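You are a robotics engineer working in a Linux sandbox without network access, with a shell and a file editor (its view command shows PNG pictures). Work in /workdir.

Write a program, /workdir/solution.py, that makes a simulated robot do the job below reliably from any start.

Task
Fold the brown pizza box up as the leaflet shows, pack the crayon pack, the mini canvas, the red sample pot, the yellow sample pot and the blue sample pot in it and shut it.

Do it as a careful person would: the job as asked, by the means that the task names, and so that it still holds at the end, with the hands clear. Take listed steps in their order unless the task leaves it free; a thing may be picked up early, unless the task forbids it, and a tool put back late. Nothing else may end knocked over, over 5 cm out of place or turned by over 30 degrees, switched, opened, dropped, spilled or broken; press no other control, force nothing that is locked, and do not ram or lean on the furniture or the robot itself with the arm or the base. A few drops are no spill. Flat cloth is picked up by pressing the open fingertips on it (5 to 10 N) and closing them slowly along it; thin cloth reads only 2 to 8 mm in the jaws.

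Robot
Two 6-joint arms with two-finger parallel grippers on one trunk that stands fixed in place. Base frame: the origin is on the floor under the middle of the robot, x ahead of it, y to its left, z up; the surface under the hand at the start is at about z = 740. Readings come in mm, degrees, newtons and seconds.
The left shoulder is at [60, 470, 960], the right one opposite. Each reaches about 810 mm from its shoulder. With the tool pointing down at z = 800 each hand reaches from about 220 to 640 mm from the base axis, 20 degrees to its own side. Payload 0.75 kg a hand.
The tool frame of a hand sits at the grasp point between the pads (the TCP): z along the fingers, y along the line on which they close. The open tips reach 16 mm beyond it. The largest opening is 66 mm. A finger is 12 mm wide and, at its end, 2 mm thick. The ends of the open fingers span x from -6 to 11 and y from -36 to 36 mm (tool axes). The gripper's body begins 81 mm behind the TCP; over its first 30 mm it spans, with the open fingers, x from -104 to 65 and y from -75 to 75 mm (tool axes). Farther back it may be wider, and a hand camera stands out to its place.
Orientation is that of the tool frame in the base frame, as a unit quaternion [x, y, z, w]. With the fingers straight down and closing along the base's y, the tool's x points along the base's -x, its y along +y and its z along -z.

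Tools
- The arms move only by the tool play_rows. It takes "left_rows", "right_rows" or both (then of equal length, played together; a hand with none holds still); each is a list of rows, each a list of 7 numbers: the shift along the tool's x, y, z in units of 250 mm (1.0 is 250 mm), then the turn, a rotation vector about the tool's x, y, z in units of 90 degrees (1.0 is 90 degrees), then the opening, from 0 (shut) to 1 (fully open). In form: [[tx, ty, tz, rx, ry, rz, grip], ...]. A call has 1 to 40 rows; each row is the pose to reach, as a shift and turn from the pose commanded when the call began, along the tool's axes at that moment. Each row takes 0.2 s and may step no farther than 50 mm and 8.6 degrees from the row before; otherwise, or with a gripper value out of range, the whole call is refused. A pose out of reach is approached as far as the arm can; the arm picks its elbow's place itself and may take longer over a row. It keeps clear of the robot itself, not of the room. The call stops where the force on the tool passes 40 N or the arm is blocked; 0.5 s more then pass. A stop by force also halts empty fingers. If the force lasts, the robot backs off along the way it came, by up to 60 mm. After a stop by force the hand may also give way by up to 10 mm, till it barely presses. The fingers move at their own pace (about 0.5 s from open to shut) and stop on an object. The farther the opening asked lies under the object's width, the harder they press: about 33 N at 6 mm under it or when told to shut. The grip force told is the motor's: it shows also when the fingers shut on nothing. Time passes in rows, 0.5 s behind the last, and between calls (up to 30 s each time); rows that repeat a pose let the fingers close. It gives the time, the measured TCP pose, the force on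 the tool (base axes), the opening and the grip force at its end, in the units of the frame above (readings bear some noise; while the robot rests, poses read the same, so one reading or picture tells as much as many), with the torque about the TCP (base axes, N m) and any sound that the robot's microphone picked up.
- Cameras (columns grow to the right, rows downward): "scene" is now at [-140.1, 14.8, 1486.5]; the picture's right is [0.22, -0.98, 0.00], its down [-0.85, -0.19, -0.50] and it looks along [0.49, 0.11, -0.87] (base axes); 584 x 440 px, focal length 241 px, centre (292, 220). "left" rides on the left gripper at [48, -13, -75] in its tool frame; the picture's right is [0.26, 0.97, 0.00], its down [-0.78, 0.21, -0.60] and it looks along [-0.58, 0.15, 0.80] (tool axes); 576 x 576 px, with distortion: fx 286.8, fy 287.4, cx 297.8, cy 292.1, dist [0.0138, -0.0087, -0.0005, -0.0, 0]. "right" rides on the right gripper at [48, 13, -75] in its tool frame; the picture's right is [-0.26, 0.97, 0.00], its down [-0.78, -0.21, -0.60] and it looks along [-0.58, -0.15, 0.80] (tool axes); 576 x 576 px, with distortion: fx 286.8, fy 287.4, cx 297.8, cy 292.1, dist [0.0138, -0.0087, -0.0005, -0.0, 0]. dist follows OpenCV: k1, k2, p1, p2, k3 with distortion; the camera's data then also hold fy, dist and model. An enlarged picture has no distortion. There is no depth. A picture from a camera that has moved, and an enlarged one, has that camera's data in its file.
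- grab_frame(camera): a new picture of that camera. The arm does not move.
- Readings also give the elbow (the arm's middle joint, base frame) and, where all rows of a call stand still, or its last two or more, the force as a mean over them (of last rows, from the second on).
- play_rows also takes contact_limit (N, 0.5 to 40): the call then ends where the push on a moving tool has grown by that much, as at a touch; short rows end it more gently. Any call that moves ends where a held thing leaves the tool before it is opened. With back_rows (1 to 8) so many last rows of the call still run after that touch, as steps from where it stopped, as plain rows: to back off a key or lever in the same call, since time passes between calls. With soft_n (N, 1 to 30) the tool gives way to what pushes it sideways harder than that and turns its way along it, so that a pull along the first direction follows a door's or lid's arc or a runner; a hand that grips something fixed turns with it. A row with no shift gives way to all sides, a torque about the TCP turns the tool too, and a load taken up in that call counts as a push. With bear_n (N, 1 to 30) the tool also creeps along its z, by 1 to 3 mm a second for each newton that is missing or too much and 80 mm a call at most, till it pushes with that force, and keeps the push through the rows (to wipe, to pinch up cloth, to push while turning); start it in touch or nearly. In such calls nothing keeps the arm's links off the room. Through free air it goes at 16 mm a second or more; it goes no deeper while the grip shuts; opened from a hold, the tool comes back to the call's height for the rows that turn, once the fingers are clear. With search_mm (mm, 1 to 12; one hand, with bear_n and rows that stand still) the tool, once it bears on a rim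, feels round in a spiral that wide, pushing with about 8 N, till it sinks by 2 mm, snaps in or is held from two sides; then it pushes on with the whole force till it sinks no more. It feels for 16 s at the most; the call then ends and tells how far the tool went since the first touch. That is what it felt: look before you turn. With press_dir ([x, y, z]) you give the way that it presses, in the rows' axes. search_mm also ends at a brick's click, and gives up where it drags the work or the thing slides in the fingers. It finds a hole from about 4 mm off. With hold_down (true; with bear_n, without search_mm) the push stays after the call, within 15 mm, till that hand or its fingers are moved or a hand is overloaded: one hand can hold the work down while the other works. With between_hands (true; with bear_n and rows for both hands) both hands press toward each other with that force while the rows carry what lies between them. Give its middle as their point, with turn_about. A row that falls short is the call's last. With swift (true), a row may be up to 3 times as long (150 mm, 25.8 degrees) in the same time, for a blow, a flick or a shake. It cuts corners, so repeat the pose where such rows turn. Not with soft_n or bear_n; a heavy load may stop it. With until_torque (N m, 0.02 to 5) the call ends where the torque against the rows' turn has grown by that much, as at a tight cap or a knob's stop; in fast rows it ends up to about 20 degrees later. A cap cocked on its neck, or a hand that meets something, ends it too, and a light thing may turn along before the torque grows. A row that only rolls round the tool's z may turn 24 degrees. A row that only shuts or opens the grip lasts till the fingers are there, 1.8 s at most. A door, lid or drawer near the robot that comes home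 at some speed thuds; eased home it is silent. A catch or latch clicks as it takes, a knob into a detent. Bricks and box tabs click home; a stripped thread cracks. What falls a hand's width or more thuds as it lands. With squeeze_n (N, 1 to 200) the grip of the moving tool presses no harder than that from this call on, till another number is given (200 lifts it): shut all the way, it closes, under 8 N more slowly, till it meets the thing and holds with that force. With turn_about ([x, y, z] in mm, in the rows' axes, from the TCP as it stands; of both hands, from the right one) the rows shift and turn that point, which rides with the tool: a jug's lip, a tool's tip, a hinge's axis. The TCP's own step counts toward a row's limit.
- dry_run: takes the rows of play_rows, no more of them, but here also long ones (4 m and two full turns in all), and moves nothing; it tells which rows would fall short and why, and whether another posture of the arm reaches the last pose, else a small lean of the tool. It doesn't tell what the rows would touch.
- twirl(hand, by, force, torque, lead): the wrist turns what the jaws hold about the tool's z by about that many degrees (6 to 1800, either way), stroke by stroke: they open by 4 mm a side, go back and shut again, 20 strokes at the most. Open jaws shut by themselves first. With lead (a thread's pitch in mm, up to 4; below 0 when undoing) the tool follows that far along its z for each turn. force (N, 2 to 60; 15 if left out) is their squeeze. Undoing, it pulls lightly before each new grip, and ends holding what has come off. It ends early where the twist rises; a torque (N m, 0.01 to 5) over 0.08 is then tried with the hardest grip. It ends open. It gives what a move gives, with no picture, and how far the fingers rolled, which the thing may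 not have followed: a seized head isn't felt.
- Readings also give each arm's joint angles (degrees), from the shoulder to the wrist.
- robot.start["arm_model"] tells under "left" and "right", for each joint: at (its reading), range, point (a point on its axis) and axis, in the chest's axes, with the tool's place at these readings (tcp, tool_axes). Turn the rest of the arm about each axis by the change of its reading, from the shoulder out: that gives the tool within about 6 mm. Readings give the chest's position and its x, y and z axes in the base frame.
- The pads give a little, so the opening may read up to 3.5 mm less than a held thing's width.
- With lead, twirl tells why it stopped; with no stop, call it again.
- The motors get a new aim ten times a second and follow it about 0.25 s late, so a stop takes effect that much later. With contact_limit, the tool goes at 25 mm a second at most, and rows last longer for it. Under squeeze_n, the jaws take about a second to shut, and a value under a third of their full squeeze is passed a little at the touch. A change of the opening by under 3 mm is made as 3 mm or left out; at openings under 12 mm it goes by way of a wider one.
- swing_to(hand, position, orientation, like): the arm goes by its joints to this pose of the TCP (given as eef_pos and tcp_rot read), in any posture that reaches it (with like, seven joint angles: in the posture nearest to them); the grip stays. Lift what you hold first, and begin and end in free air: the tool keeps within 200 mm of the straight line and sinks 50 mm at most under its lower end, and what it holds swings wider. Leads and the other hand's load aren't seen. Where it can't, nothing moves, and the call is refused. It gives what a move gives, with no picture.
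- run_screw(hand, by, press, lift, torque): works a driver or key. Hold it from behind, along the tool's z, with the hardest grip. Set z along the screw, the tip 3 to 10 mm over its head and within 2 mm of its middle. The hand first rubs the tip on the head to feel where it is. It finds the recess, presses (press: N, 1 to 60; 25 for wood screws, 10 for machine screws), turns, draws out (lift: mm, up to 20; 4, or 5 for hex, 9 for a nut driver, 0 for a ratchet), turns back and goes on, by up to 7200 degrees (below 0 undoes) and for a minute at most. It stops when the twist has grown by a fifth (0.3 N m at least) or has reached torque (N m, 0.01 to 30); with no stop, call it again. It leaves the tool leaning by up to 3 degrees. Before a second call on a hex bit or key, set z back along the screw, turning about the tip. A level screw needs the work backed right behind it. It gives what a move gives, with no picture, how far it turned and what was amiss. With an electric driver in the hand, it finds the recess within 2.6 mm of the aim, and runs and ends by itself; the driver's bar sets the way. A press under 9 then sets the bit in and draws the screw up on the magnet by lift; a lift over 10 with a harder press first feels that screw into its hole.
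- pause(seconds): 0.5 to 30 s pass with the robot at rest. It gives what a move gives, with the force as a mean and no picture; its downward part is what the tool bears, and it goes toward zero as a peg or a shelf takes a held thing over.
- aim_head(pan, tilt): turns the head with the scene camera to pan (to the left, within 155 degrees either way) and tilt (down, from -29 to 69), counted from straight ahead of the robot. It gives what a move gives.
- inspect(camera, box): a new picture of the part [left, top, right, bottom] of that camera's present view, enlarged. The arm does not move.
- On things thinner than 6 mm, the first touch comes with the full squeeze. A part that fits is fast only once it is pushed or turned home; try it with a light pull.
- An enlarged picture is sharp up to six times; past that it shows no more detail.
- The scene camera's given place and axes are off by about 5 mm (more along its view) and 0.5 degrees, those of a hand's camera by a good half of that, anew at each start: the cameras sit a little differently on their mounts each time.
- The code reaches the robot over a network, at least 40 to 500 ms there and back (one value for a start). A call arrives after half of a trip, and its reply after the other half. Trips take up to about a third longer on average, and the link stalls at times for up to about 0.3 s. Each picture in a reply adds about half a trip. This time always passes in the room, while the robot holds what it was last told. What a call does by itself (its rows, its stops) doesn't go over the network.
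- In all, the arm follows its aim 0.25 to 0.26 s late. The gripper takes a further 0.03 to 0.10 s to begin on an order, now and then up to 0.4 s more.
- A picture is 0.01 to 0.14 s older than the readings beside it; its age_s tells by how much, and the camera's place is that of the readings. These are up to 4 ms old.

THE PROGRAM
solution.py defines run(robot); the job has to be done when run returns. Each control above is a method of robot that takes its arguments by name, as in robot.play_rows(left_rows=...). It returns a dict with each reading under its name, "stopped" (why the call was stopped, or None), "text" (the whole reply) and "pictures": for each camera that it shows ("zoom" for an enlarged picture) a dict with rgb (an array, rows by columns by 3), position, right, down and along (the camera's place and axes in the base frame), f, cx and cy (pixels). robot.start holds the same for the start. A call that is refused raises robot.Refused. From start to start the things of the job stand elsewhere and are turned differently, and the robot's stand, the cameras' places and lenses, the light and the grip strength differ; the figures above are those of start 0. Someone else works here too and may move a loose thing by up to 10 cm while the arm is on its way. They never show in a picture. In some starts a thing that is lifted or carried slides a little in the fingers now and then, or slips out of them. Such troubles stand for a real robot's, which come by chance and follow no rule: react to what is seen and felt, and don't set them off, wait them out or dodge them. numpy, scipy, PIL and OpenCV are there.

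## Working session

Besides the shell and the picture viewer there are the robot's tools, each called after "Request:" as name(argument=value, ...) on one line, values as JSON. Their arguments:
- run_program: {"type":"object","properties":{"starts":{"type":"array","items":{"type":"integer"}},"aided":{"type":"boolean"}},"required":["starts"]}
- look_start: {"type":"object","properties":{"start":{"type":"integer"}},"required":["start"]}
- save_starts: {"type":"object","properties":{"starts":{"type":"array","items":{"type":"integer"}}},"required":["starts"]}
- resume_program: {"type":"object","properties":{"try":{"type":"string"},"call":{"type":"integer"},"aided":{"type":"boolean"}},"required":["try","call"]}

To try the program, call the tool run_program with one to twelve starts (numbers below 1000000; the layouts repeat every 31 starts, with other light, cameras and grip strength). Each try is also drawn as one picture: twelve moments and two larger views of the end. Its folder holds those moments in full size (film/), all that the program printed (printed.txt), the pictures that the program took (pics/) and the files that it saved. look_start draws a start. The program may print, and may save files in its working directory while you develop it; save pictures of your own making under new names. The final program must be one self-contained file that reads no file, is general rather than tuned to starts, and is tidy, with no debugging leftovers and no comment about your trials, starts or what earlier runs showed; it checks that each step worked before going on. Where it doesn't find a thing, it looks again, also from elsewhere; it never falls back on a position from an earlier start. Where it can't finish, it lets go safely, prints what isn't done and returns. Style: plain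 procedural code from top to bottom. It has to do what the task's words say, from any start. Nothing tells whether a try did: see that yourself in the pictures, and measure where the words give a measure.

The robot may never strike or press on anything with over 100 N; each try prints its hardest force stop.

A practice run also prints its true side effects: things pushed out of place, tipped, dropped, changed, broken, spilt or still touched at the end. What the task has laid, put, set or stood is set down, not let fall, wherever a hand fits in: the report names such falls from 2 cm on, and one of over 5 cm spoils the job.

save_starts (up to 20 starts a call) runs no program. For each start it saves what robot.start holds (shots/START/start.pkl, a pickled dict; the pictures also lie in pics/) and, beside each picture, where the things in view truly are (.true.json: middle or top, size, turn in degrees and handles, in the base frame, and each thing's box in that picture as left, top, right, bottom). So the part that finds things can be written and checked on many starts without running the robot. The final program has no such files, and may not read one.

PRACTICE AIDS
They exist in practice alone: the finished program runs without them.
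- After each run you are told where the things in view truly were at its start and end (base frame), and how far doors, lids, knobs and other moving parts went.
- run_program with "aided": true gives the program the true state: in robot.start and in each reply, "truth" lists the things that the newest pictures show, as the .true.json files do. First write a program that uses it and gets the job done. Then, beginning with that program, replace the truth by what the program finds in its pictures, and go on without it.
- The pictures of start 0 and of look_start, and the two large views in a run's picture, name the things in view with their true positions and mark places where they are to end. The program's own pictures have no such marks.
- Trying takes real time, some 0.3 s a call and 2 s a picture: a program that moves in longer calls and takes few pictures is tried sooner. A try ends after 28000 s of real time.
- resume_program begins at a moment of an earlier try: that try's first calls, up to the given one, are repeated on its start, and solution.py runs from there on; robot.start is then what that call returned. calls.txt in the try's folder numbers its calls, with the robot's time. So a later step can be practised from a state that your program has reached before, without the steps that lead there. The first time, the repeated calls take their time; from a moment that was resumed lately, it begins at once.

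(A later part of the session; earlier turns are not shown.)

```bash
cd /workdir; wc -l src/*; cat build.sh; cat src/dbg.py
```

```text
   158 src/a_base.py
   154 src/b_move.py
   408 src/c_see.py
   108 src/d_things.py
    57 src/dbg.py
   164 src/e_clear.py
   164 src/f_look.py
   409 src/g_fold.py
   315 src/h_carry.py
   302 src/i_plan.py
    97 src/j_main.py
  2336 total
#!/bin/bash
# build.sh [main] : development build with logging
cd /workdir; ./mk.sh src/a_base.py src/b_move.py src/c_see.py src/d_things.py src/e_clear.py src/f_look.py src/g_fold.py src/h_carry.py src/i_plan.py src/j_main.py src/dbg.py "$@"


import pickle, builtins, time, inspect
np.set_printoptions(precision=1, suppress=True, linewidth=250)
_LOG = []
def _f(x):
    if isinstance(x, dict): return '{' + ' '.join(f'{k}={_f(v)}' for k, v in x.items()) + '}'
    if isinstance(x, (tuple, list)): return '(' + ' '.join(str(_f(v)) for v in x) + ')'
    if isinstance(x, float): return round(float(x), 2 if abs(x) < 2 else 1)
    if isinstance(x, np.ndarray): return '[' + ' '.join(f'{v:.1f}' for v in x.ravel()) + ']'
    return x
def log(*a):
    if not _LOG: _LOG.append(open('log.txt', 'a'))
    builtins.print(f"#{S.get('calls',0)} {S['now']['time_s']:.0f}s", *[_f(x) for x in a], file=_LOG[0], flush=True)
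TRUE = {'front': 'front wall', 'top': 'wall top', 'inner': 'inner wall', 'back': 'back wall', 'lid': 'lid', 'flap': 'lid flap'}
for _e, _t in (('near', 'left'), ('far', 'right')):
    TRUE.update({_e + ' side': _t + ' side', _e + ' front ear': _t + ' front ear', _e + ' back ear': _t + ' back ear', _e + ' wing': _t + ' lid wing'})
def hook(name, r):
    S['calls'] = S.get('calls', 0) + 1
    if r.get('truth'):
        S['truth'] = {t['name'].replace('brown pizza box', 'box'): t for t in r['truth']}
        S.setdefault('all', {}).update(S['truth'])
    if r.get('truth') and name:
        T = S['all']; last = S.setdefault('last', {}); now = {n: T['box ' + t]['now'] for n, t in TRUE.items() if 'box ' + t in T}
        if 'box' in T: now.update(x=T['box']['centre'][0], y=T['box']['centre'][1], yaw=T['box']['yaw'], tilt=T['box'].get('tilt', 0), z=T['box']['centre'][2])
        ch = {k: v for k, v in now.items() if abs(v - last.get(k, v)) > (2 if k in TRUE else 0.9)}
        last.update({k: v for k, v in now.items() if k in ch or k not in last})
        fr = [f for f in inspect.stack(0)[2:8] if f.function not in ('play', 'move', 'call', 'settle', 'grab', 'enlarge')]
        if ch or name == 'play_rows':
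            builtins.print(f"#{S['calls']} {name[:4]} {fr[0].function if fr else ''}", _f(ch), file=open('trace.txt', 'a'))
    if r.get('stopped'): log('  STOP', r['stopped'][:110])
    for l in r.get('text', '').split('\n'):
        if any(w in l for w in ('sound', 'heard', 'out of reach', 'click', 'thud', 'kept', 'short')): log('  >>', l[:200])
    for c, pic in (r.get('pictures') or {}).items():
        if name:
            pic = dict(pic, rgb=cv2.imencode('.jpg', np.asarray(pic['rgb'], np.uint8), [1, 96])[1])
            pickle.dump(dict(pic=pic, r={k: v for k, v in S['now'].items() if k not in ('pictures', 'truth')}, truth=S.get('truth'), all=S.get('all'),
                             S={k: v for k, v in S.items() if k not in ('robot', 'now', 'whole', 'truth', 'all')}), open(f"v{S['calls']:04d}_{c}.pkl", 'wb'))
def st(h, tag=''):
    p, R = pose(h); a, A = aim(h); r = S['now']
    log(' ', tag, h[0], 'err', p - a, 'tipz', p[2] + 16 * R[2, 2] - TABLE, 'F', np.array(r[h + '_ft_force']), 'g', r[h + '_grip_width'])
def note(before, box, loose, share, stray):
    T = S.get('all', {}); b = T.get('box'); true = lambda n: T.get('box ' + TRUE[n], {}).get('now')
    log('  see', vec(box['x'], box['y'], box['yaw']), 'share', share, 'stray' * bool(stray), b and vec(box['x'] - b['centre'][0], box['y'] - b['centre'][1], box['yaw'] - b['yaw']),
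        {n: (float(box.get(n, 0)), true(n)) for n in TRUE if n in loose or true(n) is not None and abs(true(n) - box.get(n, 0)) > 5})

_play = play
def play(tracks, *a, **k):
    try: _play(tracks, *a, **k)
    finally:
        Q = rz(S.get('box', {}).get('yaw', 0))
        builtins.print('      ', *[f"{h[0]} tip {_f(in_box(pose(h)[0] + 16 * pose(h)[1][:, 2])) if 'box' in S else ''} err {_f((pose(h)[0] + 16 * pose(h)[1][:, 2] - aim(h)[0] - 16 * aim(h)[1][:, 2]) @ Q)} F {_f(np.array(S['now'][h + '_ft_force']) @ Q)} g {opening(h)}" for h in tracks], *[f"pin {norm(S['now'][h + '_ft_force']):.0f}" for h in S['pinned'] if h not in tracks], file=open('trace.txt', 'a'))
def restore(robot, folder, number):
    import glob
    begin(robot)
    d = pickle.load(open(glob.glob(f'/workdir/runs/{folder}/v{number:04d}_*.pkl')[0], 'rb')); S.update(d['S']); S['all'] = d.get('all') or {}
    S['whole'] = grab('scene')
```

```bash
cd /workdir; cat mk.sh; cat src/a_base.py src/b_move.py
```

```text
#!/bin/bash
cd /workdir; cat "$@" > solution.py; python3 -c "import ast;ast.parse(open('/workdir/solution.py').read())"
"""Fold the pizza box up as its leaflet shows, pack the five things in it and shut it.

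Lengths are in mm, angles in degrees, forces in N. In the box's frame u runs across the box, away from the
robot, v runs from the front wall to the lid, and z counts from the table.
"""
import collections
import functools
import itertools
import re

import cv2
import numpy as np
from numpy.linalg import norm
from scipy.spatial import ConvexHull, cKDTree
from scipy.spatial.transform import Rotation

HANDS = ('left', 'right')
SIDE = {'left': -1, 'right': 1}
TABLE = 740.0
U, V, UP = np.eye(3)
DOWN = np.diag([-1., 1., -1.])
S = {}


class Hitch(Exception):
    """A try at a step went wrong; the step may be tried again."""


class GiveUp(Exception):
    """The job cannot be finished."""


# ---------------------------------------------------------------- geometry

def vec(*a):
    return np.array(a, float)


def sin(a):
    return np.sin(np.radians(a))


def cos(a):
    return np.cos(np.radians(a))


def unit(v):
    v = np.asarray(v, float)
    return v / norm(v)


def turn(rotvec):
    """Rotation matrix of a rotation vector given in degrees."""
    return cv2.Rodrigues(np.radians(np.asarray(rotvec, float)))[0]


def turn_of(R):
    return np.degrees(Rotation.from_matrix(R).as_rotvec())


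def rx(a):
    c, s = cos(a), sin(a)
    return np.array([[1, 0, 0], [0, c, -s], [0, s, c]])


def ry(a):
    c, s = cos(a), sin(a)
    return np.array([[c, 0, s], [0, 1, 0], [-s, 0, c]])


def rz(a):
    c, s = cos(a), sin(a)
    return np.array([[c, -s, 0], [s, c, 0], [0, 0, 1]])


def heading(v):
    return np.degrees(np.arctan2(v[1], v[0]))


def wrap(a):
    return (a + 180) % 360 - 180


def frame(z, y):
    """Tool axes with the fingers along z, closing as nearly as possible along y."""
    z = unit(z)
    x = unit(np.cross(y, z))
    return np.c_[x, np.cross(z, x), z]


# ---------------------------------------------------------------- arm model

LIMITS = np.array([[-175, 175], [-104, 70], [2, 178], [-175, 175], [-105, 126], [-175, 175]], float)
FLANGE = np.array([[0, 0, 1], [0, 1, 0], [-1, 0, 0.]])
STIFFNESS = vec(2.6, 3.5, 5.5, 1.3, 2.4, 1.0)
UPPER_ARM, FOREARM, HAND = vec(60, 0, 300), 300., 200.


def shoulder(hand):
    return vec(60, -470 * SIDE[hand], 960)


def chain(hand, q):
    """A point and the axis of each joint, and the TCP's place and axes."""
    s, sh = SIDE[hand], shoulder(hand)
    R1 = rz(s * q[0])
    R2 = R1 @ ry(q[1])
    R3 = R2 @ ry(q[2] - 90)
    R4 = R3 @ rx(s * q[3])
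    R5 = R4 @ ry(q[4])
    R6 = R5 @ rx(s * q[5])
    elbow = sh + R2 @ UPPER_ARM
    wrist = elbow + R3[:, 0] * FOREARM
    axes = np.array([s * UP, R1[:, 1], R1[:, 1], s * R3[:, 0], R4[:, 1], s * R5[:, 0]])
    return np.array([sh, sh, elbow, wrist, wrist, wrist]), axes, wrist + HAND * R6[:, 0], R6 @ FLANGE


def forward(hand, q):
    return chain(hand, q)[2:]


def inverse(hand, p, R, flip=False):
    """Joint angles (elbow up) for a TCP pose, or None beyond the arm's length."""
    s = SIDE[hand]
    d = p - HAND * R[:, 2] - shoulder(hand)
    r, a = np.hypot(d[0], d[1]), norm(UPPER_ARM)
    far = np.hypot(r, d[2])
    c = (a * a + far * far - FOREARM ** 2) / (2 * a * far)
    if abs(c) > 1:
        return None
    rise = np.arctan2(d[2], r) + np.arccos(c)
    q1 = np.degrees(np.arctan2(UPPER_ARM[2], UPPER_ARM[0]) - rise)
    pitch = -np.degrees(np.arctan2(d[2] - a * np.sin(rise), r - a * np.cos(rise)))
    M = (rz(heading(d)) @ ry(pitch)).T @ R @ FLANGE.T
    f = -1 if flip else 1
    return vec(s * heading(d), q1, pitch - q1 + 90,
               s * np.degrees(np.arctan2(f * M[1, 0], -f * M[2, 0])),
               f * np.degrees(np.arccos(np.clip(M[0, 0], -1, 1))),
               s * np.degrees(np.arctan2(f * M[0, 1], f * M[0, 2])))


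def joint_room(q):
    return -99. if q is None else min((q - LIMITS[:, 0]).min(), (LIMITS[:, 1] - q).min())


def reach_left(hand, p, R, push=0.):
    """How much farther the wrist could be from the shoulder at this pose, while the hand presses down with a push."""
    wrist = p - HAND * R[:, 2] - shoulder(hand)
    return (norm(UPPER_ARM) + FOREARM) * cos(max(11.4, 10.5 + 0.16 * push - wrist[2] / 10)) - norm(wrist)


def friction_band(hand, q):
    """Middle and half width of the lead that the command needs over each joint to move it."""
    points, axes, p, R = chain(hand, q)
    lever = -np.cross(p - 120 * R[:, 2] - points, UP)
    lever = (lever * axes).sum(1) / 300
    middle = vec(0, -0.13 - 0.90 * lever[1], -0.2 * lever[2], -2.4 * lever[3], -0.07 - 1.2 * lever[4], 0)
    return middle, vec(0.18, 0.62 + 0.34 * abs(lever[1]), 0.42, 0.2, 0.27, 0.2)


# ---------------------------------------------------------------- motion

def call(name, **args):
    reply = getattr(S['robot'], name)(**args)
    if 'left_eef_pos' in reply:
        S['now'] = reply
    S['heard'] += str(reply.get('heard') or '')
    hook(name, reply)
    return reply


def read_pose(hand):
    now = S['now']
    return np.array(now[hand + '_eef_pos'], float), Rotation.from_quat(now[hand + '_tcp_rot']).as_matrix()


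def read_joints(hand):
    told = np.delete(np.array(S['now'][hand + '_joint angles'], float), 2)
    finer = inverse(hand, *read_pose(hand), told[4] < 0)
    return finer if finer is not None and abs(finer - told).max() < 0.5 else told


def joints(hand):
    """The joint angles as they are believed truly to be."""
    return read_joints(hand) + S['offset'][hand]


def pose(hand):
    return forward(hand, joints(hand))


def aim(hand):
    return forward(hand, S['aim'][hand])


def opening(hand):
    return S['now'][hand + '_grip_width']


def begin(robot):
    S.update(robot=robot, now=robot.start, heard='', things={}, leaflet=None, load=None, pinned={}, firm={}, stowed=set(),
             pushes=collections.Counter(), shy=0., random=np.random.default_rng(0),
             offset={h: np.zeros(6) for h in HANDS}, mount={c: np.zeros(6) for c in HANDS + ('scene',)})
    S.update(aim={h: joints(h) for h in HANDS}, lean={h: np.zeros(6) for h in HANDS},
             push={h: np.zeros(3) for h in HANDS}, command={h: read_pose(h) for h in HANDS},
             grip={h: min(66., opening(h)) for h in HANDS})


def command_for(hand, q, lean, push):
    """The pose to command so that the joints stand at q while the fingertips exert the push."""
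    middle, half = friction_band(hand, q)
    points, axes, p, R = chain(hand, q)
    torque = (np.cross(p + 16 * R[:, 2] - points, push) * axes).sum(1) / 1000
    return forward(hand, q - S['offset'][hand] + middle + half * lean + torque / STIFFNESS)


def trace(hand, way, step=15.):
    """Joint angles, openings and pushes along straight lines through (place, axes, opening, push) points."""
    q, grip, push = S['aim'][hand], S['grip'][hand], S['push'][hand]
    p0, R0 = forward(hand, q)
    track = []
    for point in way:
        p, R, g, f = [old if new is None else new
                      for old, new in zip((p0, R0, grip, np.zeros(3)), tuple(point) + (None,) * 3)]
        swing = turn_of(R0.T @ R)
        n = max(1, int(np.ceil(max(norm(p - p0) / step, norm(swing) / min(5.5, step / 2.5), norm(f - push) / 6) - 1e-6)))
        for t in np.arange(1, n + 1) / n:
            new = inverse(hand, p0 + t * (p - p0), R0 @ turn(t * swing), q[4] < 0)
            if joint_room(new) < 0 or abs(new - q).max() > 40:
                raise Hitch('the %s arm cannot follow its way' % hand)
            q = new
            track.append((q, grip + t * (g - grip), push + t * (f - push)))
        p0, R0, grip, push = p, R, g, f
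    return track


def commands(hand, track, length, rest):
    """Poses to command along a joint track: each joint is led by its friction, and the fingers, being quicker, follow a row later."""
    q, lean, (p, R) = S['aim'][hand], S['lean'][hand], S['command'][hand]
    track = track + [track[-1]] * (length - len(track) + (2 if rest else 0))
    grips = [S['grip'][hand]] + [grip for _, grip, _ in track]
    result = []
    for i, ((new, _, push), grip) in enumerate(zip(track, grips)):
        lean = np.clip(lean + (new - q) / 0.12, -1, 1) * (i < length + 1)
        q = new
        place, axes = command_for(hand, q, lean, push)
        swing = turn_of(R.T @ axes)
        share = 1 / max(1, norm(place - p) / 49, norm(swing) / 8.4)
        p, R = p + share * (place - p), R @ turn(share * swing)
        result.append((p, R, grip, q, lean, push))
    return result


def rows_to(hand, poses):
    p0, R0 = S['command'][hand]
    return [np.r_[R0.T @ (p - p0) / 250, turn_of(R0.T @ R) / 90, np.clip(g / 66, 0, 1)].tolist() for p, R, g, *_ in poses]


def settle(hand):
    """Command the hand's aim as an absolute pose."""
    q = S['aim'][hand]
    place, axes = command_for(hand, q, S['lean'][hand], S['push'][hand])
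    try:
        call('swing_to', hand=hand, position=place.tolist(), orientation=Rotation.from_matrix(axes).as_quat().tolist(),
             like=np.insert(q - S['offset'][hand], 2, 0).tolist())
        S['command'][hand] = place, axes
    except S['robot'].Refused as refusal:
        log('  REFUSED', str(refusal)[:200])
        stay(hand)
        S['command'][hand] = read_pose(hand)


def stay(hand):
    S['aim'][hand], S['lean'][hand], S['push'][hand] = joints(hand), np.zeros(6), np.zeros(3)


def play(tracks, rest=True, **options):
    """Play joint tracks, one for each hand named."""
    length = max(len(t) for t in tracks.values())
    todo = {h: commands(h, t, length, rest) for h, t in tracks.items()}
    while any(todo.values()):
        count = min(40, *map(len, todo.values()))
        try:
            reply = call('play_rows', **{h + '_rows': rows_to(h, todo[h][:count]) for h in todo}, **options)
        except S['robot'].Refused as refusal:
            for h in todo:
                settle(h)
            raise Hitch(str(refusal))
        why = reply['stopped'] or ('out of reach' if 'out of reach' in reply['text'] else '')
        if 'meet the robot' in reply['text']:
            S['shy'] = min(S['shy'] + 4, 20)
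        row = re.search(r'row (\d+)', why)
        done = min(count, max(1, int(row.group(1)))) if row else count
        for h in todo:
            p, R, S['grip'][h], S['aim'][h], S['lean'][h], S['push'][h] = todo[h][done - 1]
            S['command'][h] = p, R
            todo[h] = todo[h][done:]
        if why:
            pins = [h for h in S['pinned'] if h not in todo and h + ' hand): the force' in why]
            for h in pins:
                S['push'][h] = 0.75 * S['push'][h]
            harmless = pins or 'held thing' in why and S['load'] is None
            for h in HANDS:
                if h in todo and not harmless:
                    stay(h)
                settle(h)
            if not harmless:
                raise Hitch(why)


def move(hand, *way, step=15., **options):
    play({hand: trace(hand, way, step)}, **options)
```

```bash
cd /workdir; cat src/c_see.py
```

```text
# ---------------------------------------------------------------- the card

CARD = 1.6
NEAR, FAR = -1, 1
END = {NEAR: 'near', FAR: 'far'}


def mirrored(half):
    return half + [(-u, v) for u, v in half[::-1]]


def card_panels():
    """Each panel's parent, a point on its crease, the way it leads off and its outline, all in the flat blank."""
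    panels = {
        'base': (None, None, None, mirrored([(91, -94.6), (91, 94.6)])),
        'front': ('base', (0, -94.6), (0, -1), mirrored([(90.5, -146.6), (90.5, -94.6)])),
        'top': ('front', (0, -146.6), (0, -1), mirrored([(89, -151.5), (89, -146.6)])),
        'inner': ('top', (0, -151.5), (0, -1),
                  mirrored([(32.5, -201), (34.5, -203), (65.5, -203), (67.5, -201), (85, -201), (88, -151.5)])),
        'back': ('base', (0, 94.6), (0, 1), mirrored([(90.5, 94.6), (90.5, 146.6)])),
        'lid': ('back', (0, 146.6), (0, 1), mirrored([(87.5, 146.6), (87.5, 328.8)])),
        'flap': ('lid', (0, 328.8), (0, 1), mirrored([(82.5, 328.8), (71.5, 373)]))}
    for s, end in END.items():
        def own(outline):
            return [(s * u, v) for u, v in outline][::s]
        panels[end + ' side'] = ('base', (91 * s, 0), (s, 0), own([(91, -92.2), (142.3, -92.2), (142.3, 92.2), (91, 92.2)]))
        panels[end + ' front ear'] = (end + ' side', (0, -92.2), (0, -1),
                                      own([(92.5, -92.2), (92.5, -150.5), (131, -150.5), (141, -131), (141, -92.2)]))
        panels[end + ' back ear'] = (end + ' side', (0, 92.2), (0, 1),
                                     own([(92.5, 92.2), (141, 92.2), (141, 128.5), (131, 148), (92.5, 148)]))
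        panels[end + ' wing'] = ('lid', (87.5 * s, 0), (s, 0),
                                 own([(87.5, 149), (96, 152), (105, 159), (114, 170), (123, 184), (131.5, 201),
                                      (131.5, 306.5), (87.5, 323.5)]))
    return panels


PANELS = card_panels()


def rim_points(outline, step=4.):
    """Points along an outline, and the outward direction at each."""
    points, outward = [], []
    corners = np.c_[outline, np.zeros(len(outline))]
    for a, b in zip(corners, np.roll(corners, -1, 0)):
        length = norm(b - a)
        if length > 7:
            for t in np.linspace(2.5, length - 2.5, int(length / step)):
                points.append(a + (b - a) * t / length)
                outward.append(np.cross(b - a, UP) / length)
    return np.array(points), np.array(outward)


RIMS = {name: rim_points(panel[3]) for name, panel in PANELS.items()}
OWNER = np.concatenate([[name] * len(RIMS[name][0]) for name in PANELS])
BOUNDS = {name: ConvexHull(panel[3]).equations for name, panel in PANELS.items()}


def with_children(names):
    family = list(names)
    for name, panel in PANELS.items():
        if panel[0] in family:
            family.append(name)
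    return family


def placements(box):
    """Axes and origin that take each panel from the flat blank to its place. The box is a dict of its
    x, y and yaw and of the angles of its creases."""
    placed = {'base': (rz(box['yaw']), vec(box['x'], box['y'], TABLE + CARD / 2))}
    for name, (parent, point, way, _) in list(PANELS.items())[1:]:
        R, t = placed[parent]
        if box.get(name):
            bend, point = turn(vec(way[1], -way[0], 0) * box[name]), vec(*point, 0)
            R, t = R @ bend, t + R @ (point - bend @ point)
        placed[name] = R, t
    return placed


def at_box(point):
    box = S['box']
    return rz(box['yaw']) @ vec(*point) + [box['x'], box['y'], TABLE]


def in_box(points):
    box = S['box']
    return (points - [box['x'], box['y'], TABLE]) @ rz(box['yaw'])


def card_shapes(box, names=PANELS):
    placed = placements(box)
    return [np.array(PANELS[n][3]) @ placed[n][0][:, :2].T + placed[n][1] for n in names]


# ---------------------------------------------------------------- pictures

DECK = (175., 836.)


def block(xs, ys, zs):
    return np.array([(x, y, z) for x in xs for y in ys for z in zs], float)


BODY = [block((-24, 26), (-77, 77), (-72, -102)), block((20, 66), (-28, 28), (-68, -96)),
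        block((-112, -20), (-28, 28), (-88, -142)), block((-38, 38), (-36, 36), (-100, -230))]
FINGER = np.r_[block((-4, 10), (0, 3), (16,)), block((-27, 32), (2, 26), (-46,)), block((-22, 24), (3, 29), (-75,))]


def hand_shapes(p, R, width):
    """Convex pieces that hold the two fingers and the gripper's body."""
    fingers = [(FINGER + [0, width / 2, 0]) * [1, s, 1] for s in (-1, 1)]
    return [piece @ R.T + p for piece in fingers + BODY]


def arm_shapes(hand, q, width):
    points, axes, p, R = chain(hand, q)
    ball = np.r_[26 * block((-1, 1), (-1, 1), (-1, 1)), 45 * np.eye(3), -45 * np.eye(3)]
    return hand_shapes(p, R, width) + [np.r_[a + ball, b + ball] for a, b in ((points[0], points[2]), (points[2], points[3]))]


def colour_of(picture):
    """The picture as a pinhole camera takes it, and that camera's matrix."""
    K = np.array([[picture['f'], 0, picture['cx']], [0, picture.get('fy', picture['f']), picture['cy']], [0, 0, 1]])
    rgb = np.asarray(picture['rgb'], np.float32)
    if 'dist' in picture:
        maps = cv2.initUndistortRectifyMap(K, np.asarray(picture['dist'], float), None, K, rgb.shape[1::-1], cv2.CV_32FC1)
        rgb = cv2.remap(rgb, *maps, cv2.INTER_LINEAR, borderMode=cv2.BORDER_REPLICATE)
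    return cv2.GaussianBlur(rgb, (0, 0), 0.8), K


def view_of(camera, picture):
    rgb, K = colour_of(picture)
    U, _, V = np.linalg.svd(np.c_[picture['right'], picture['down'], picture['along']])
    view = dict(camera=camera, rgb=rgb, K=K, brown=(rgb[..., 0] - rgb[..., 2]) / (rgb.sum(2) + 30), light=rgb.mean(2),
                given=(U @ V, np.array(picture['position'], float)),
                joints={h: read_joints(h) for h in HANDS}, width={h: opening(h) for h in HANDS})
    if camera in HANDS:
        p, R = forward(camera, view['joints'][camera])
        view['given'] = R.T @ view['given'][0], R.T @ (view['given'][1] - p)
    locate(view, S['offset'], S['mount'])
    view['hidden'] = hidden_in(view)
    return view


def locate(view, offset, mount):
    """Put the view's camera where the calibration has it."""
    camera = view['camera']
    R, t = view['given']
    R, t = R @ turn(mount[camera][:3]), t + mount[camera][3:]
    if camera in HANDS:
        p, Q = forward(camera, view['joints'][camera] + offset[camera])
        R, t = Q @ R, p + Q @ t
    view['R'], view['t'] = R, t


def project(view, points):
    local = (points - view['t']) @ view['R']
    return (local / np.maximum(local[..., 2:], 1e-3)) @ view['K'][:2].T


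def rays_through(view, pixels):
    return np.c_[pixels, np.ones(len(pixels))] @ np.linalg.inv(view['K']).T @ view['R'].T


def on_level(view, pixels, z):
    """Where the rays through these pixels meet a level plane."""
    rays = rays_through(view, pixels)
    return view['t'] + rays * (z - view['t'][2]) / np.minimum(rays[:, 2:], -1e-3)


def paint(view, shapes, solid=False, shrink=1):
    """Mask of flat outlines, or of the hulls of point sets."""
    rows, columns = view['light'].shape
    mask = np.zeros((rows // shrink, columns // shrink), np.uint8)
    for shape in shapes:
        depth = (shape - view['t']) @ view['R'][:, 2] - 8
        if depth.min() < 0:
            count = len(shape)
            pairs = [(i, j) for i in range(count) for j in range(count)] if solid else [(i, (i + 1) % count) for i in range(count)]
            kept = []
            for i, j in pairs:
                if depth[i] >= 0:
                    kept.append(shape[i])
                if depth[i] * depth[j] < 0:
                    kept.append(shape[i] + (shape[j] - shape[i]) * depth[i] / (depth[i] - depth[j]))
            if not kept:
                continue
            shape = np.array(kept)
        outline = np.round(((project(view, shape) + 0.5) / shrink - 0.5) * 8).astype(np.int32)
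        cv2.fillPoly(mask, [cv2.convexHull(outline) if solid else outline], 1, shift=3)
    return mask


def hidden_in(view):
    """Where the robot's own parts may hide the table."""
    shapes = [block((-100, DECK[0]), (-700, 700), (DECK[1], DECK[1] - 30))]
    for h in HANDS:
        pieces = arm_shapes(h, view['joints'][h] + S['offset'][h], view['width'][h])
        shapes += pieces[:2] if h == view['camera'] else pieces
    size = 17 if view['camera'] in HANDS else int(view['K'][0, 0] / 130) * 2 + 3
    return cv2.dilate(paint(view, shapes, True), np.ones((size, size), np.uint8))


def sample(image, pixels, outside=None):
    x, y = pixels[..., 0].astype(np.float32), pixels[..., 1].astype(np.float32)
    if outside is None:
        return cv2.remap(image, x, y, cv2.INTER_LINEAR, borderMode=cv2.BORDER_REPLICATE)
    return cv2.remap(image, x, y, cv2.INTER_NEAREST, borderMode=cv2.BORDER_CONSTANT, borderValue=outside)


def rim_in_place(box):
    """The rim points of all panels, with the outward direction and the panel's normal at each."""
    placed = placements(box)
    points = np.concatenate([RIMS[n][0] @ R.T + t for n, (R, t) in placed.items()])
    outward = np.concatenate([RIMS[n][1] @ R.T for n, (R, t) in placed.items()])
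    normal = np.concatenate([np.tile(R[:, 2], (len(RIMS[n][0]), 1)) for n, (R, t) in placed.items()])
    return points + 0.3 * outward, outward, normal


def first_hit(view, box, pixels):
    """Depth and normal of the nearest panel behind each pixel."""
    rays = rays_through(view, pixels)
    depth, normal = np.full(len(rays), np.inf), np.zeros((len(rays), 3))
    for name, (R, t) in placements(box).items():
        eye, way = (view['t'] - t) @ R, rays @ R
        far = -eye[2] / (way[:, 2] + 1e-12)
        flat = eye[:2] + far[:, None] * way[:, :2]
        hit = (far > 0) & (far < depth) & (flat @ BOUNDS[name][:, :2].T < -BOUNDS[name][:, 2]).all(1)
        depth[hit], normal[hit] = far[hit], R[:, 2]
    return depth, normal


def edge_profiles(view, box, reach):
    """For each rim point that should show as an edge, how much of an edge the picture has across it, up to
    reach pixels to either side. Against the table the card is browner; against itself it is shaded differently."""
    points, outward, normal = rim_in_place(box)
    at = project(view, points)
    along = project(view, points + 0.3 * np.cross(normal, outward)) - at
    length = norm(along, axis=1)
    across = along[:, ::-1] * [1, -1] / (length[:, None] + 1e-9)
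    across *= np.sign(((project(view, points + 0.3 * outward) - at) * across).sum(1))[:, None]
    shift = normal * CARD / 2 * np.sign(((project(view, points + normal) - at) * across).sum(1))[:, None]
    at = project(view, points + shift)
    around = at[:, None] + across[:, None] * vec(0, 3, 6, -3)[:, None]
    own_depth = (points - view['t']) @ view['R'][:, 2]
    index = np.flatnonzero((sample(view['hidden'], around, 1) == 0).all(1) & (own_depth > 30))
    depth, behind = first_hit(view, box, around[index].reshape(-1, 2))
    depth, behind = depth.reshape(-1, 4), behind.reshape(-1, 4, 3)
    outline = np.isinf(depth[:, 1:3]).all(1)
    inner = np.isfinite(depth[:, 1:3]).all(1) & (abs((behind[:, 1] * behind[:, 3]).sum(1)) < 0.9)
    shows = (depth[:, 0] > own_depth[index] - 4) & np.isfinite(depth[:, 3]) & (outline | inner)
    index, outline = index[shows], outline[shows]
    steps = np.arange(-reach - 1.5, reach + 1.6, 0.5)
    strength = np.zeros((len(index), len(steps) - 6))
    if len(index):
        line = at[index, None] + across[index, None] * steps[:, None]
        brown, light, hidden = sample(view['brown'], line), sample(view['light'], line), sample(view['hidden'], line, 1)
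        browner = (brown[:, :-6] - brown[:, 6:]) * (light[:, 6:] > 0.6 * light[:, :-6]) / 0.07
        shaded = abs(np.log((light[:, :-6] + 5) / (light[:, 6:] + 5))) / 0.2
        strength = np.where(outline[:, None], browner, shaded) * (hidden[:, :-6] + hidden[:, 6:] == 0)
    return dict(index=index, outline=outline, shift=shift[index], at=at[index], across=across[index],
                span=np.minimum(length[index] * 13, 6), steps=steps[3:-3], strength=strength)


def match_edges(view, box, reach, among=None):
    """Find the card's edges near the expected ones. Gives the rim points' numbers, their shifts to the face that
    makes the edge, the pixels found and the directions searched, scaled by their weight."""
    e = edge_profiles(view, box, reach)
    wanted = np.ones(len(e['index']), bool) if among is None else among[e['index']]
    view['expected'] = (wanted & e['outline']).sum()
    strength = e['strength']
    best, peak = strength.argmax(1), strength.max(1)
    weight = np.clip(strength - 0.6 * peak[:, None], 0, None) * (abs(np.arange(len(e['steps'])) - best[:, None]) < 5)
    found = e['at'] + e['across'] * ((weight * e['steps']).sum(1) / (weight.sum(1) + 1e-9))[:, None]
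    good = wanted & (peak > 0.5)
    return e['index'][good], e['shift'][good], found[good], (e['across'] * np.where(e['outline'], 1, 0.4)[:, None])[good]


def misfit(view, points, match):
    index, shift, found, across = match
    return ((project(view, points[index] + shift) - found) * across).sum(1)


def solve(residuals, x, prior, spread, scale, rounds=3):
    """Robust least squares with a prior. Gives the solution, its covariance and the residuals."""
    x = np.array(x, float)
    for k in range(rounds):
        r = residuals(x)
        if k == 0:
            J = np.array([(residuals(x + step) - r) / 0.01 for step in 0.01 * np.eye(len(x))]).T
        weight = 1 / (1 + (r / scale) ** 2) ** 2 / (2 * scale) ** 2
        information = J.T @ (J * weight[:, None]) + np.diag(1 / spread ** 2)
        x -= np.linalg.solve(information, J.T @ (weight * r) + (x - prior) / spread ** 2)
    return x, np.linalg.inv(information), residuals(x)


GRID = 4.
GRID_X, GRID_Y = np.arange(-150, 1100, GRID), np.arange(-650, 1100, GRID)
POSE = ('x', 'y', 'yaw')


def from_above(view, image, xs, ys, z=TABLE):
    """The picture laid out on a level plane, and where that plane is seen."""
    points = np.stack(np.meshgrid(xs, ys, [z], indexing='ij'), -1)[:, :, 0]
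    pixels = project(view, points)
    return sample(image, pixels), sample(view['hidden'], pixels, 1) == 0


def slopes(image):
    return np.dstack(np.gradient(image)).astype(np.float32)


def search_card(view, box, turns, within=2000., blur=1.5):
    """The box moved and turned to where its silhouette fits the brown edges best."""
    brown, seen = from_above(view, view['brown'], GRID_X, GRID_Y)
    edges = slopes(cv2.GaussianBlur(brown, (0, 0), 0.8))
    strength = norm(edges, axis=2, keepdims=True)
    edges *= np.minimum(strength, 0.025) / (strength + 1e-6) * cv2.erode(seen.astype(np.uint8), np.ones((5, 5), np.uint8))[..., None]
    best = -1, box
    for extra in turns:
        turned = dict(box, yaw=box['yaw'] + extra)
        shadows = [view['t'][:2] + (s - view['t'])[:, :2] * (TABLE - view['t'][2]) / (s - view['t'])[:, 2:] for s in card_shapes(turned)]
        low = np.concatenate(shadows).min(0) - 20
        mask = np.zeros(((np.concatenate(shadows).max(0) + 20 - low) / GRID).astype(int), np.uint8)
        for shadow in shadows:
            cv2.fillPoly(mask, [np.round((shadow - low)[:, ::-1] / GRID * 8).astype(np.int32)], 1, shift=3)
        score = cv2.matchTemplate(edges, slopes(cv2.GaussianBlur(mask.astype(np.float32), (0, 0), blur)), cv2.TM_CCORR)
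        dx, dy = GRID_X[:score.shape[0]] - low[0], GRID_Y[:score.shape[1]] - low[1]
        score *= np.hypot(dx[:, None], dy) < within
        i, j = np.unravel_index(score.argmax(), score.shape)
        if score[i, j] > best[0]:
            best = score[i, j], dict(turned, x=box['x'] + dx[i], y=box['y'] + dy[j])
    return best[1]


def match_freely(view, box, reaches):
    """Match the outline while the camera may be anywhere near its place. Gives the match, or None if it is poor."""
    R, t = view['R'], view['t']
    points = rim_in_place(box)[0]
    middle = vec(box['x'], box['y'], TABLE)

    def residuals(x):
        view['R'], view['t'] = turn(x[:3]) @ R, middle + turn(x[:3]) @ (t - middle) + x[3:]
        return misfit(view, points, match)
    x = np.zeros(6)
    for reach in reaches:
        match = match_edges(view, box, reach)
        if len(match[0]) < 30:
            break
        x, _, r = solve(residuals, x, 0 * x, vec(3, 3, 3, 15, 15, 15), max(0.5, reach / 4))
    view['R'], view['t'] = R, t
    if len(match[0]) < 30 or (abs(r) < 0.8).sum() < max(50, 0.55 * view['expected']):
        return None
    return [part[abs(r) < 1] for part in match]


def grab(camera):
    return view_of(camera, call('grab_frame', camera=camera)['pictures'][camera])


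def enlarge(points, margin=25.):
    """An enlarged picture from the scene camera that shows these points."""
    whole = S['whole']
    locate(whole, S['offset'], S['mount'])
    pixels = project(whole, (np.asarray(points)[:, None] + block((-margin, margin), (-margin, margin), (0,))).reshape(-1, 3))
    size = vec(*whole['light'].shape[::-1])
    span = size * np.clip((np.ptp(pixels, axis=0) / size).max(), 1 / 6, 1)
    low = np.clip((pixels.min(0) + pixels.max(0) - span) / 2, 0, size - span)
    reply = call('inspect', camera='scene', box=[int(round(a)) for a in (*low, *(low + span))])
    return view_of('scene', reply['pictures']['zoom'])


def fit_box(views, box, spreads, reaches, among=None):
    """Fit the box's figures named in spreads. Gives the box, the share of its outline found and how sure the fit is."""
    names = list(spreads)
    prior = vec(*[box.get(n, 0.) for n in names])

    def residuals(x):
        points = rim_in_place(dict(box, **dict(zip(names, x))))[0]
        return np.concatenate([misfit(view, points, match) for view, match in zip(views, matches)])
    x = prior
    for reach in reaches:
        box = dict(box, **dict(zip(names, x)))
        matches = [match_edges(view, box, reach * (1 if view['camera'] == 'scene' else 1.5), among) for view in views]
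        x, covariance, r = solve(residuals, x, prior, vec(*spreads.values()), max(0.8, reach / 3))
    on_outline = np.concatenate([norm(match[3], axis=1) > 0.7 for match in matches])
    share = (on_outline & (abs(r) < 2)).sum() / max(30, sum(view['expected'] for view in views))
    return dict(box, **dict(zip(names, x))), share, np.sqrt(np.diag(covariance))


def agreement(views, box):
    total = 0
    for view in views:
        e = edge_profiles(view, box, 1.5 if view['camera'] == 'scene' else 3)
        total += (e['span'] * (np.clip(e['strength'].max(1), 0, 1) - np.where(e['outline'], 0.55, 0.4))).sum()
    return total


def measure_box(views, box, loose, stray):
    if stray:
        box = search_card(views[0], box, range(-int(4 + stray / 6), int(5 + stray / 6), 2), stray, 0.8)
    place = dict(x=10., y=10., yaw=3.)
    box = fit_box(views, box, place, (8, 5, 3), ~np.isin(OWNER, with_children(loose)))[0]
    for name in loose * min(2, len(loose)):
        box[name] = max(np.arange(0, 125, 2.5), key=lambda angle: agreement(views, dict(box, **{name: angle})))
    bent = {name: 2. for name in PANELS if box.get(name)}
    return fit_box(views, box, dict(place, **bent), (4, 3, 3))
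```

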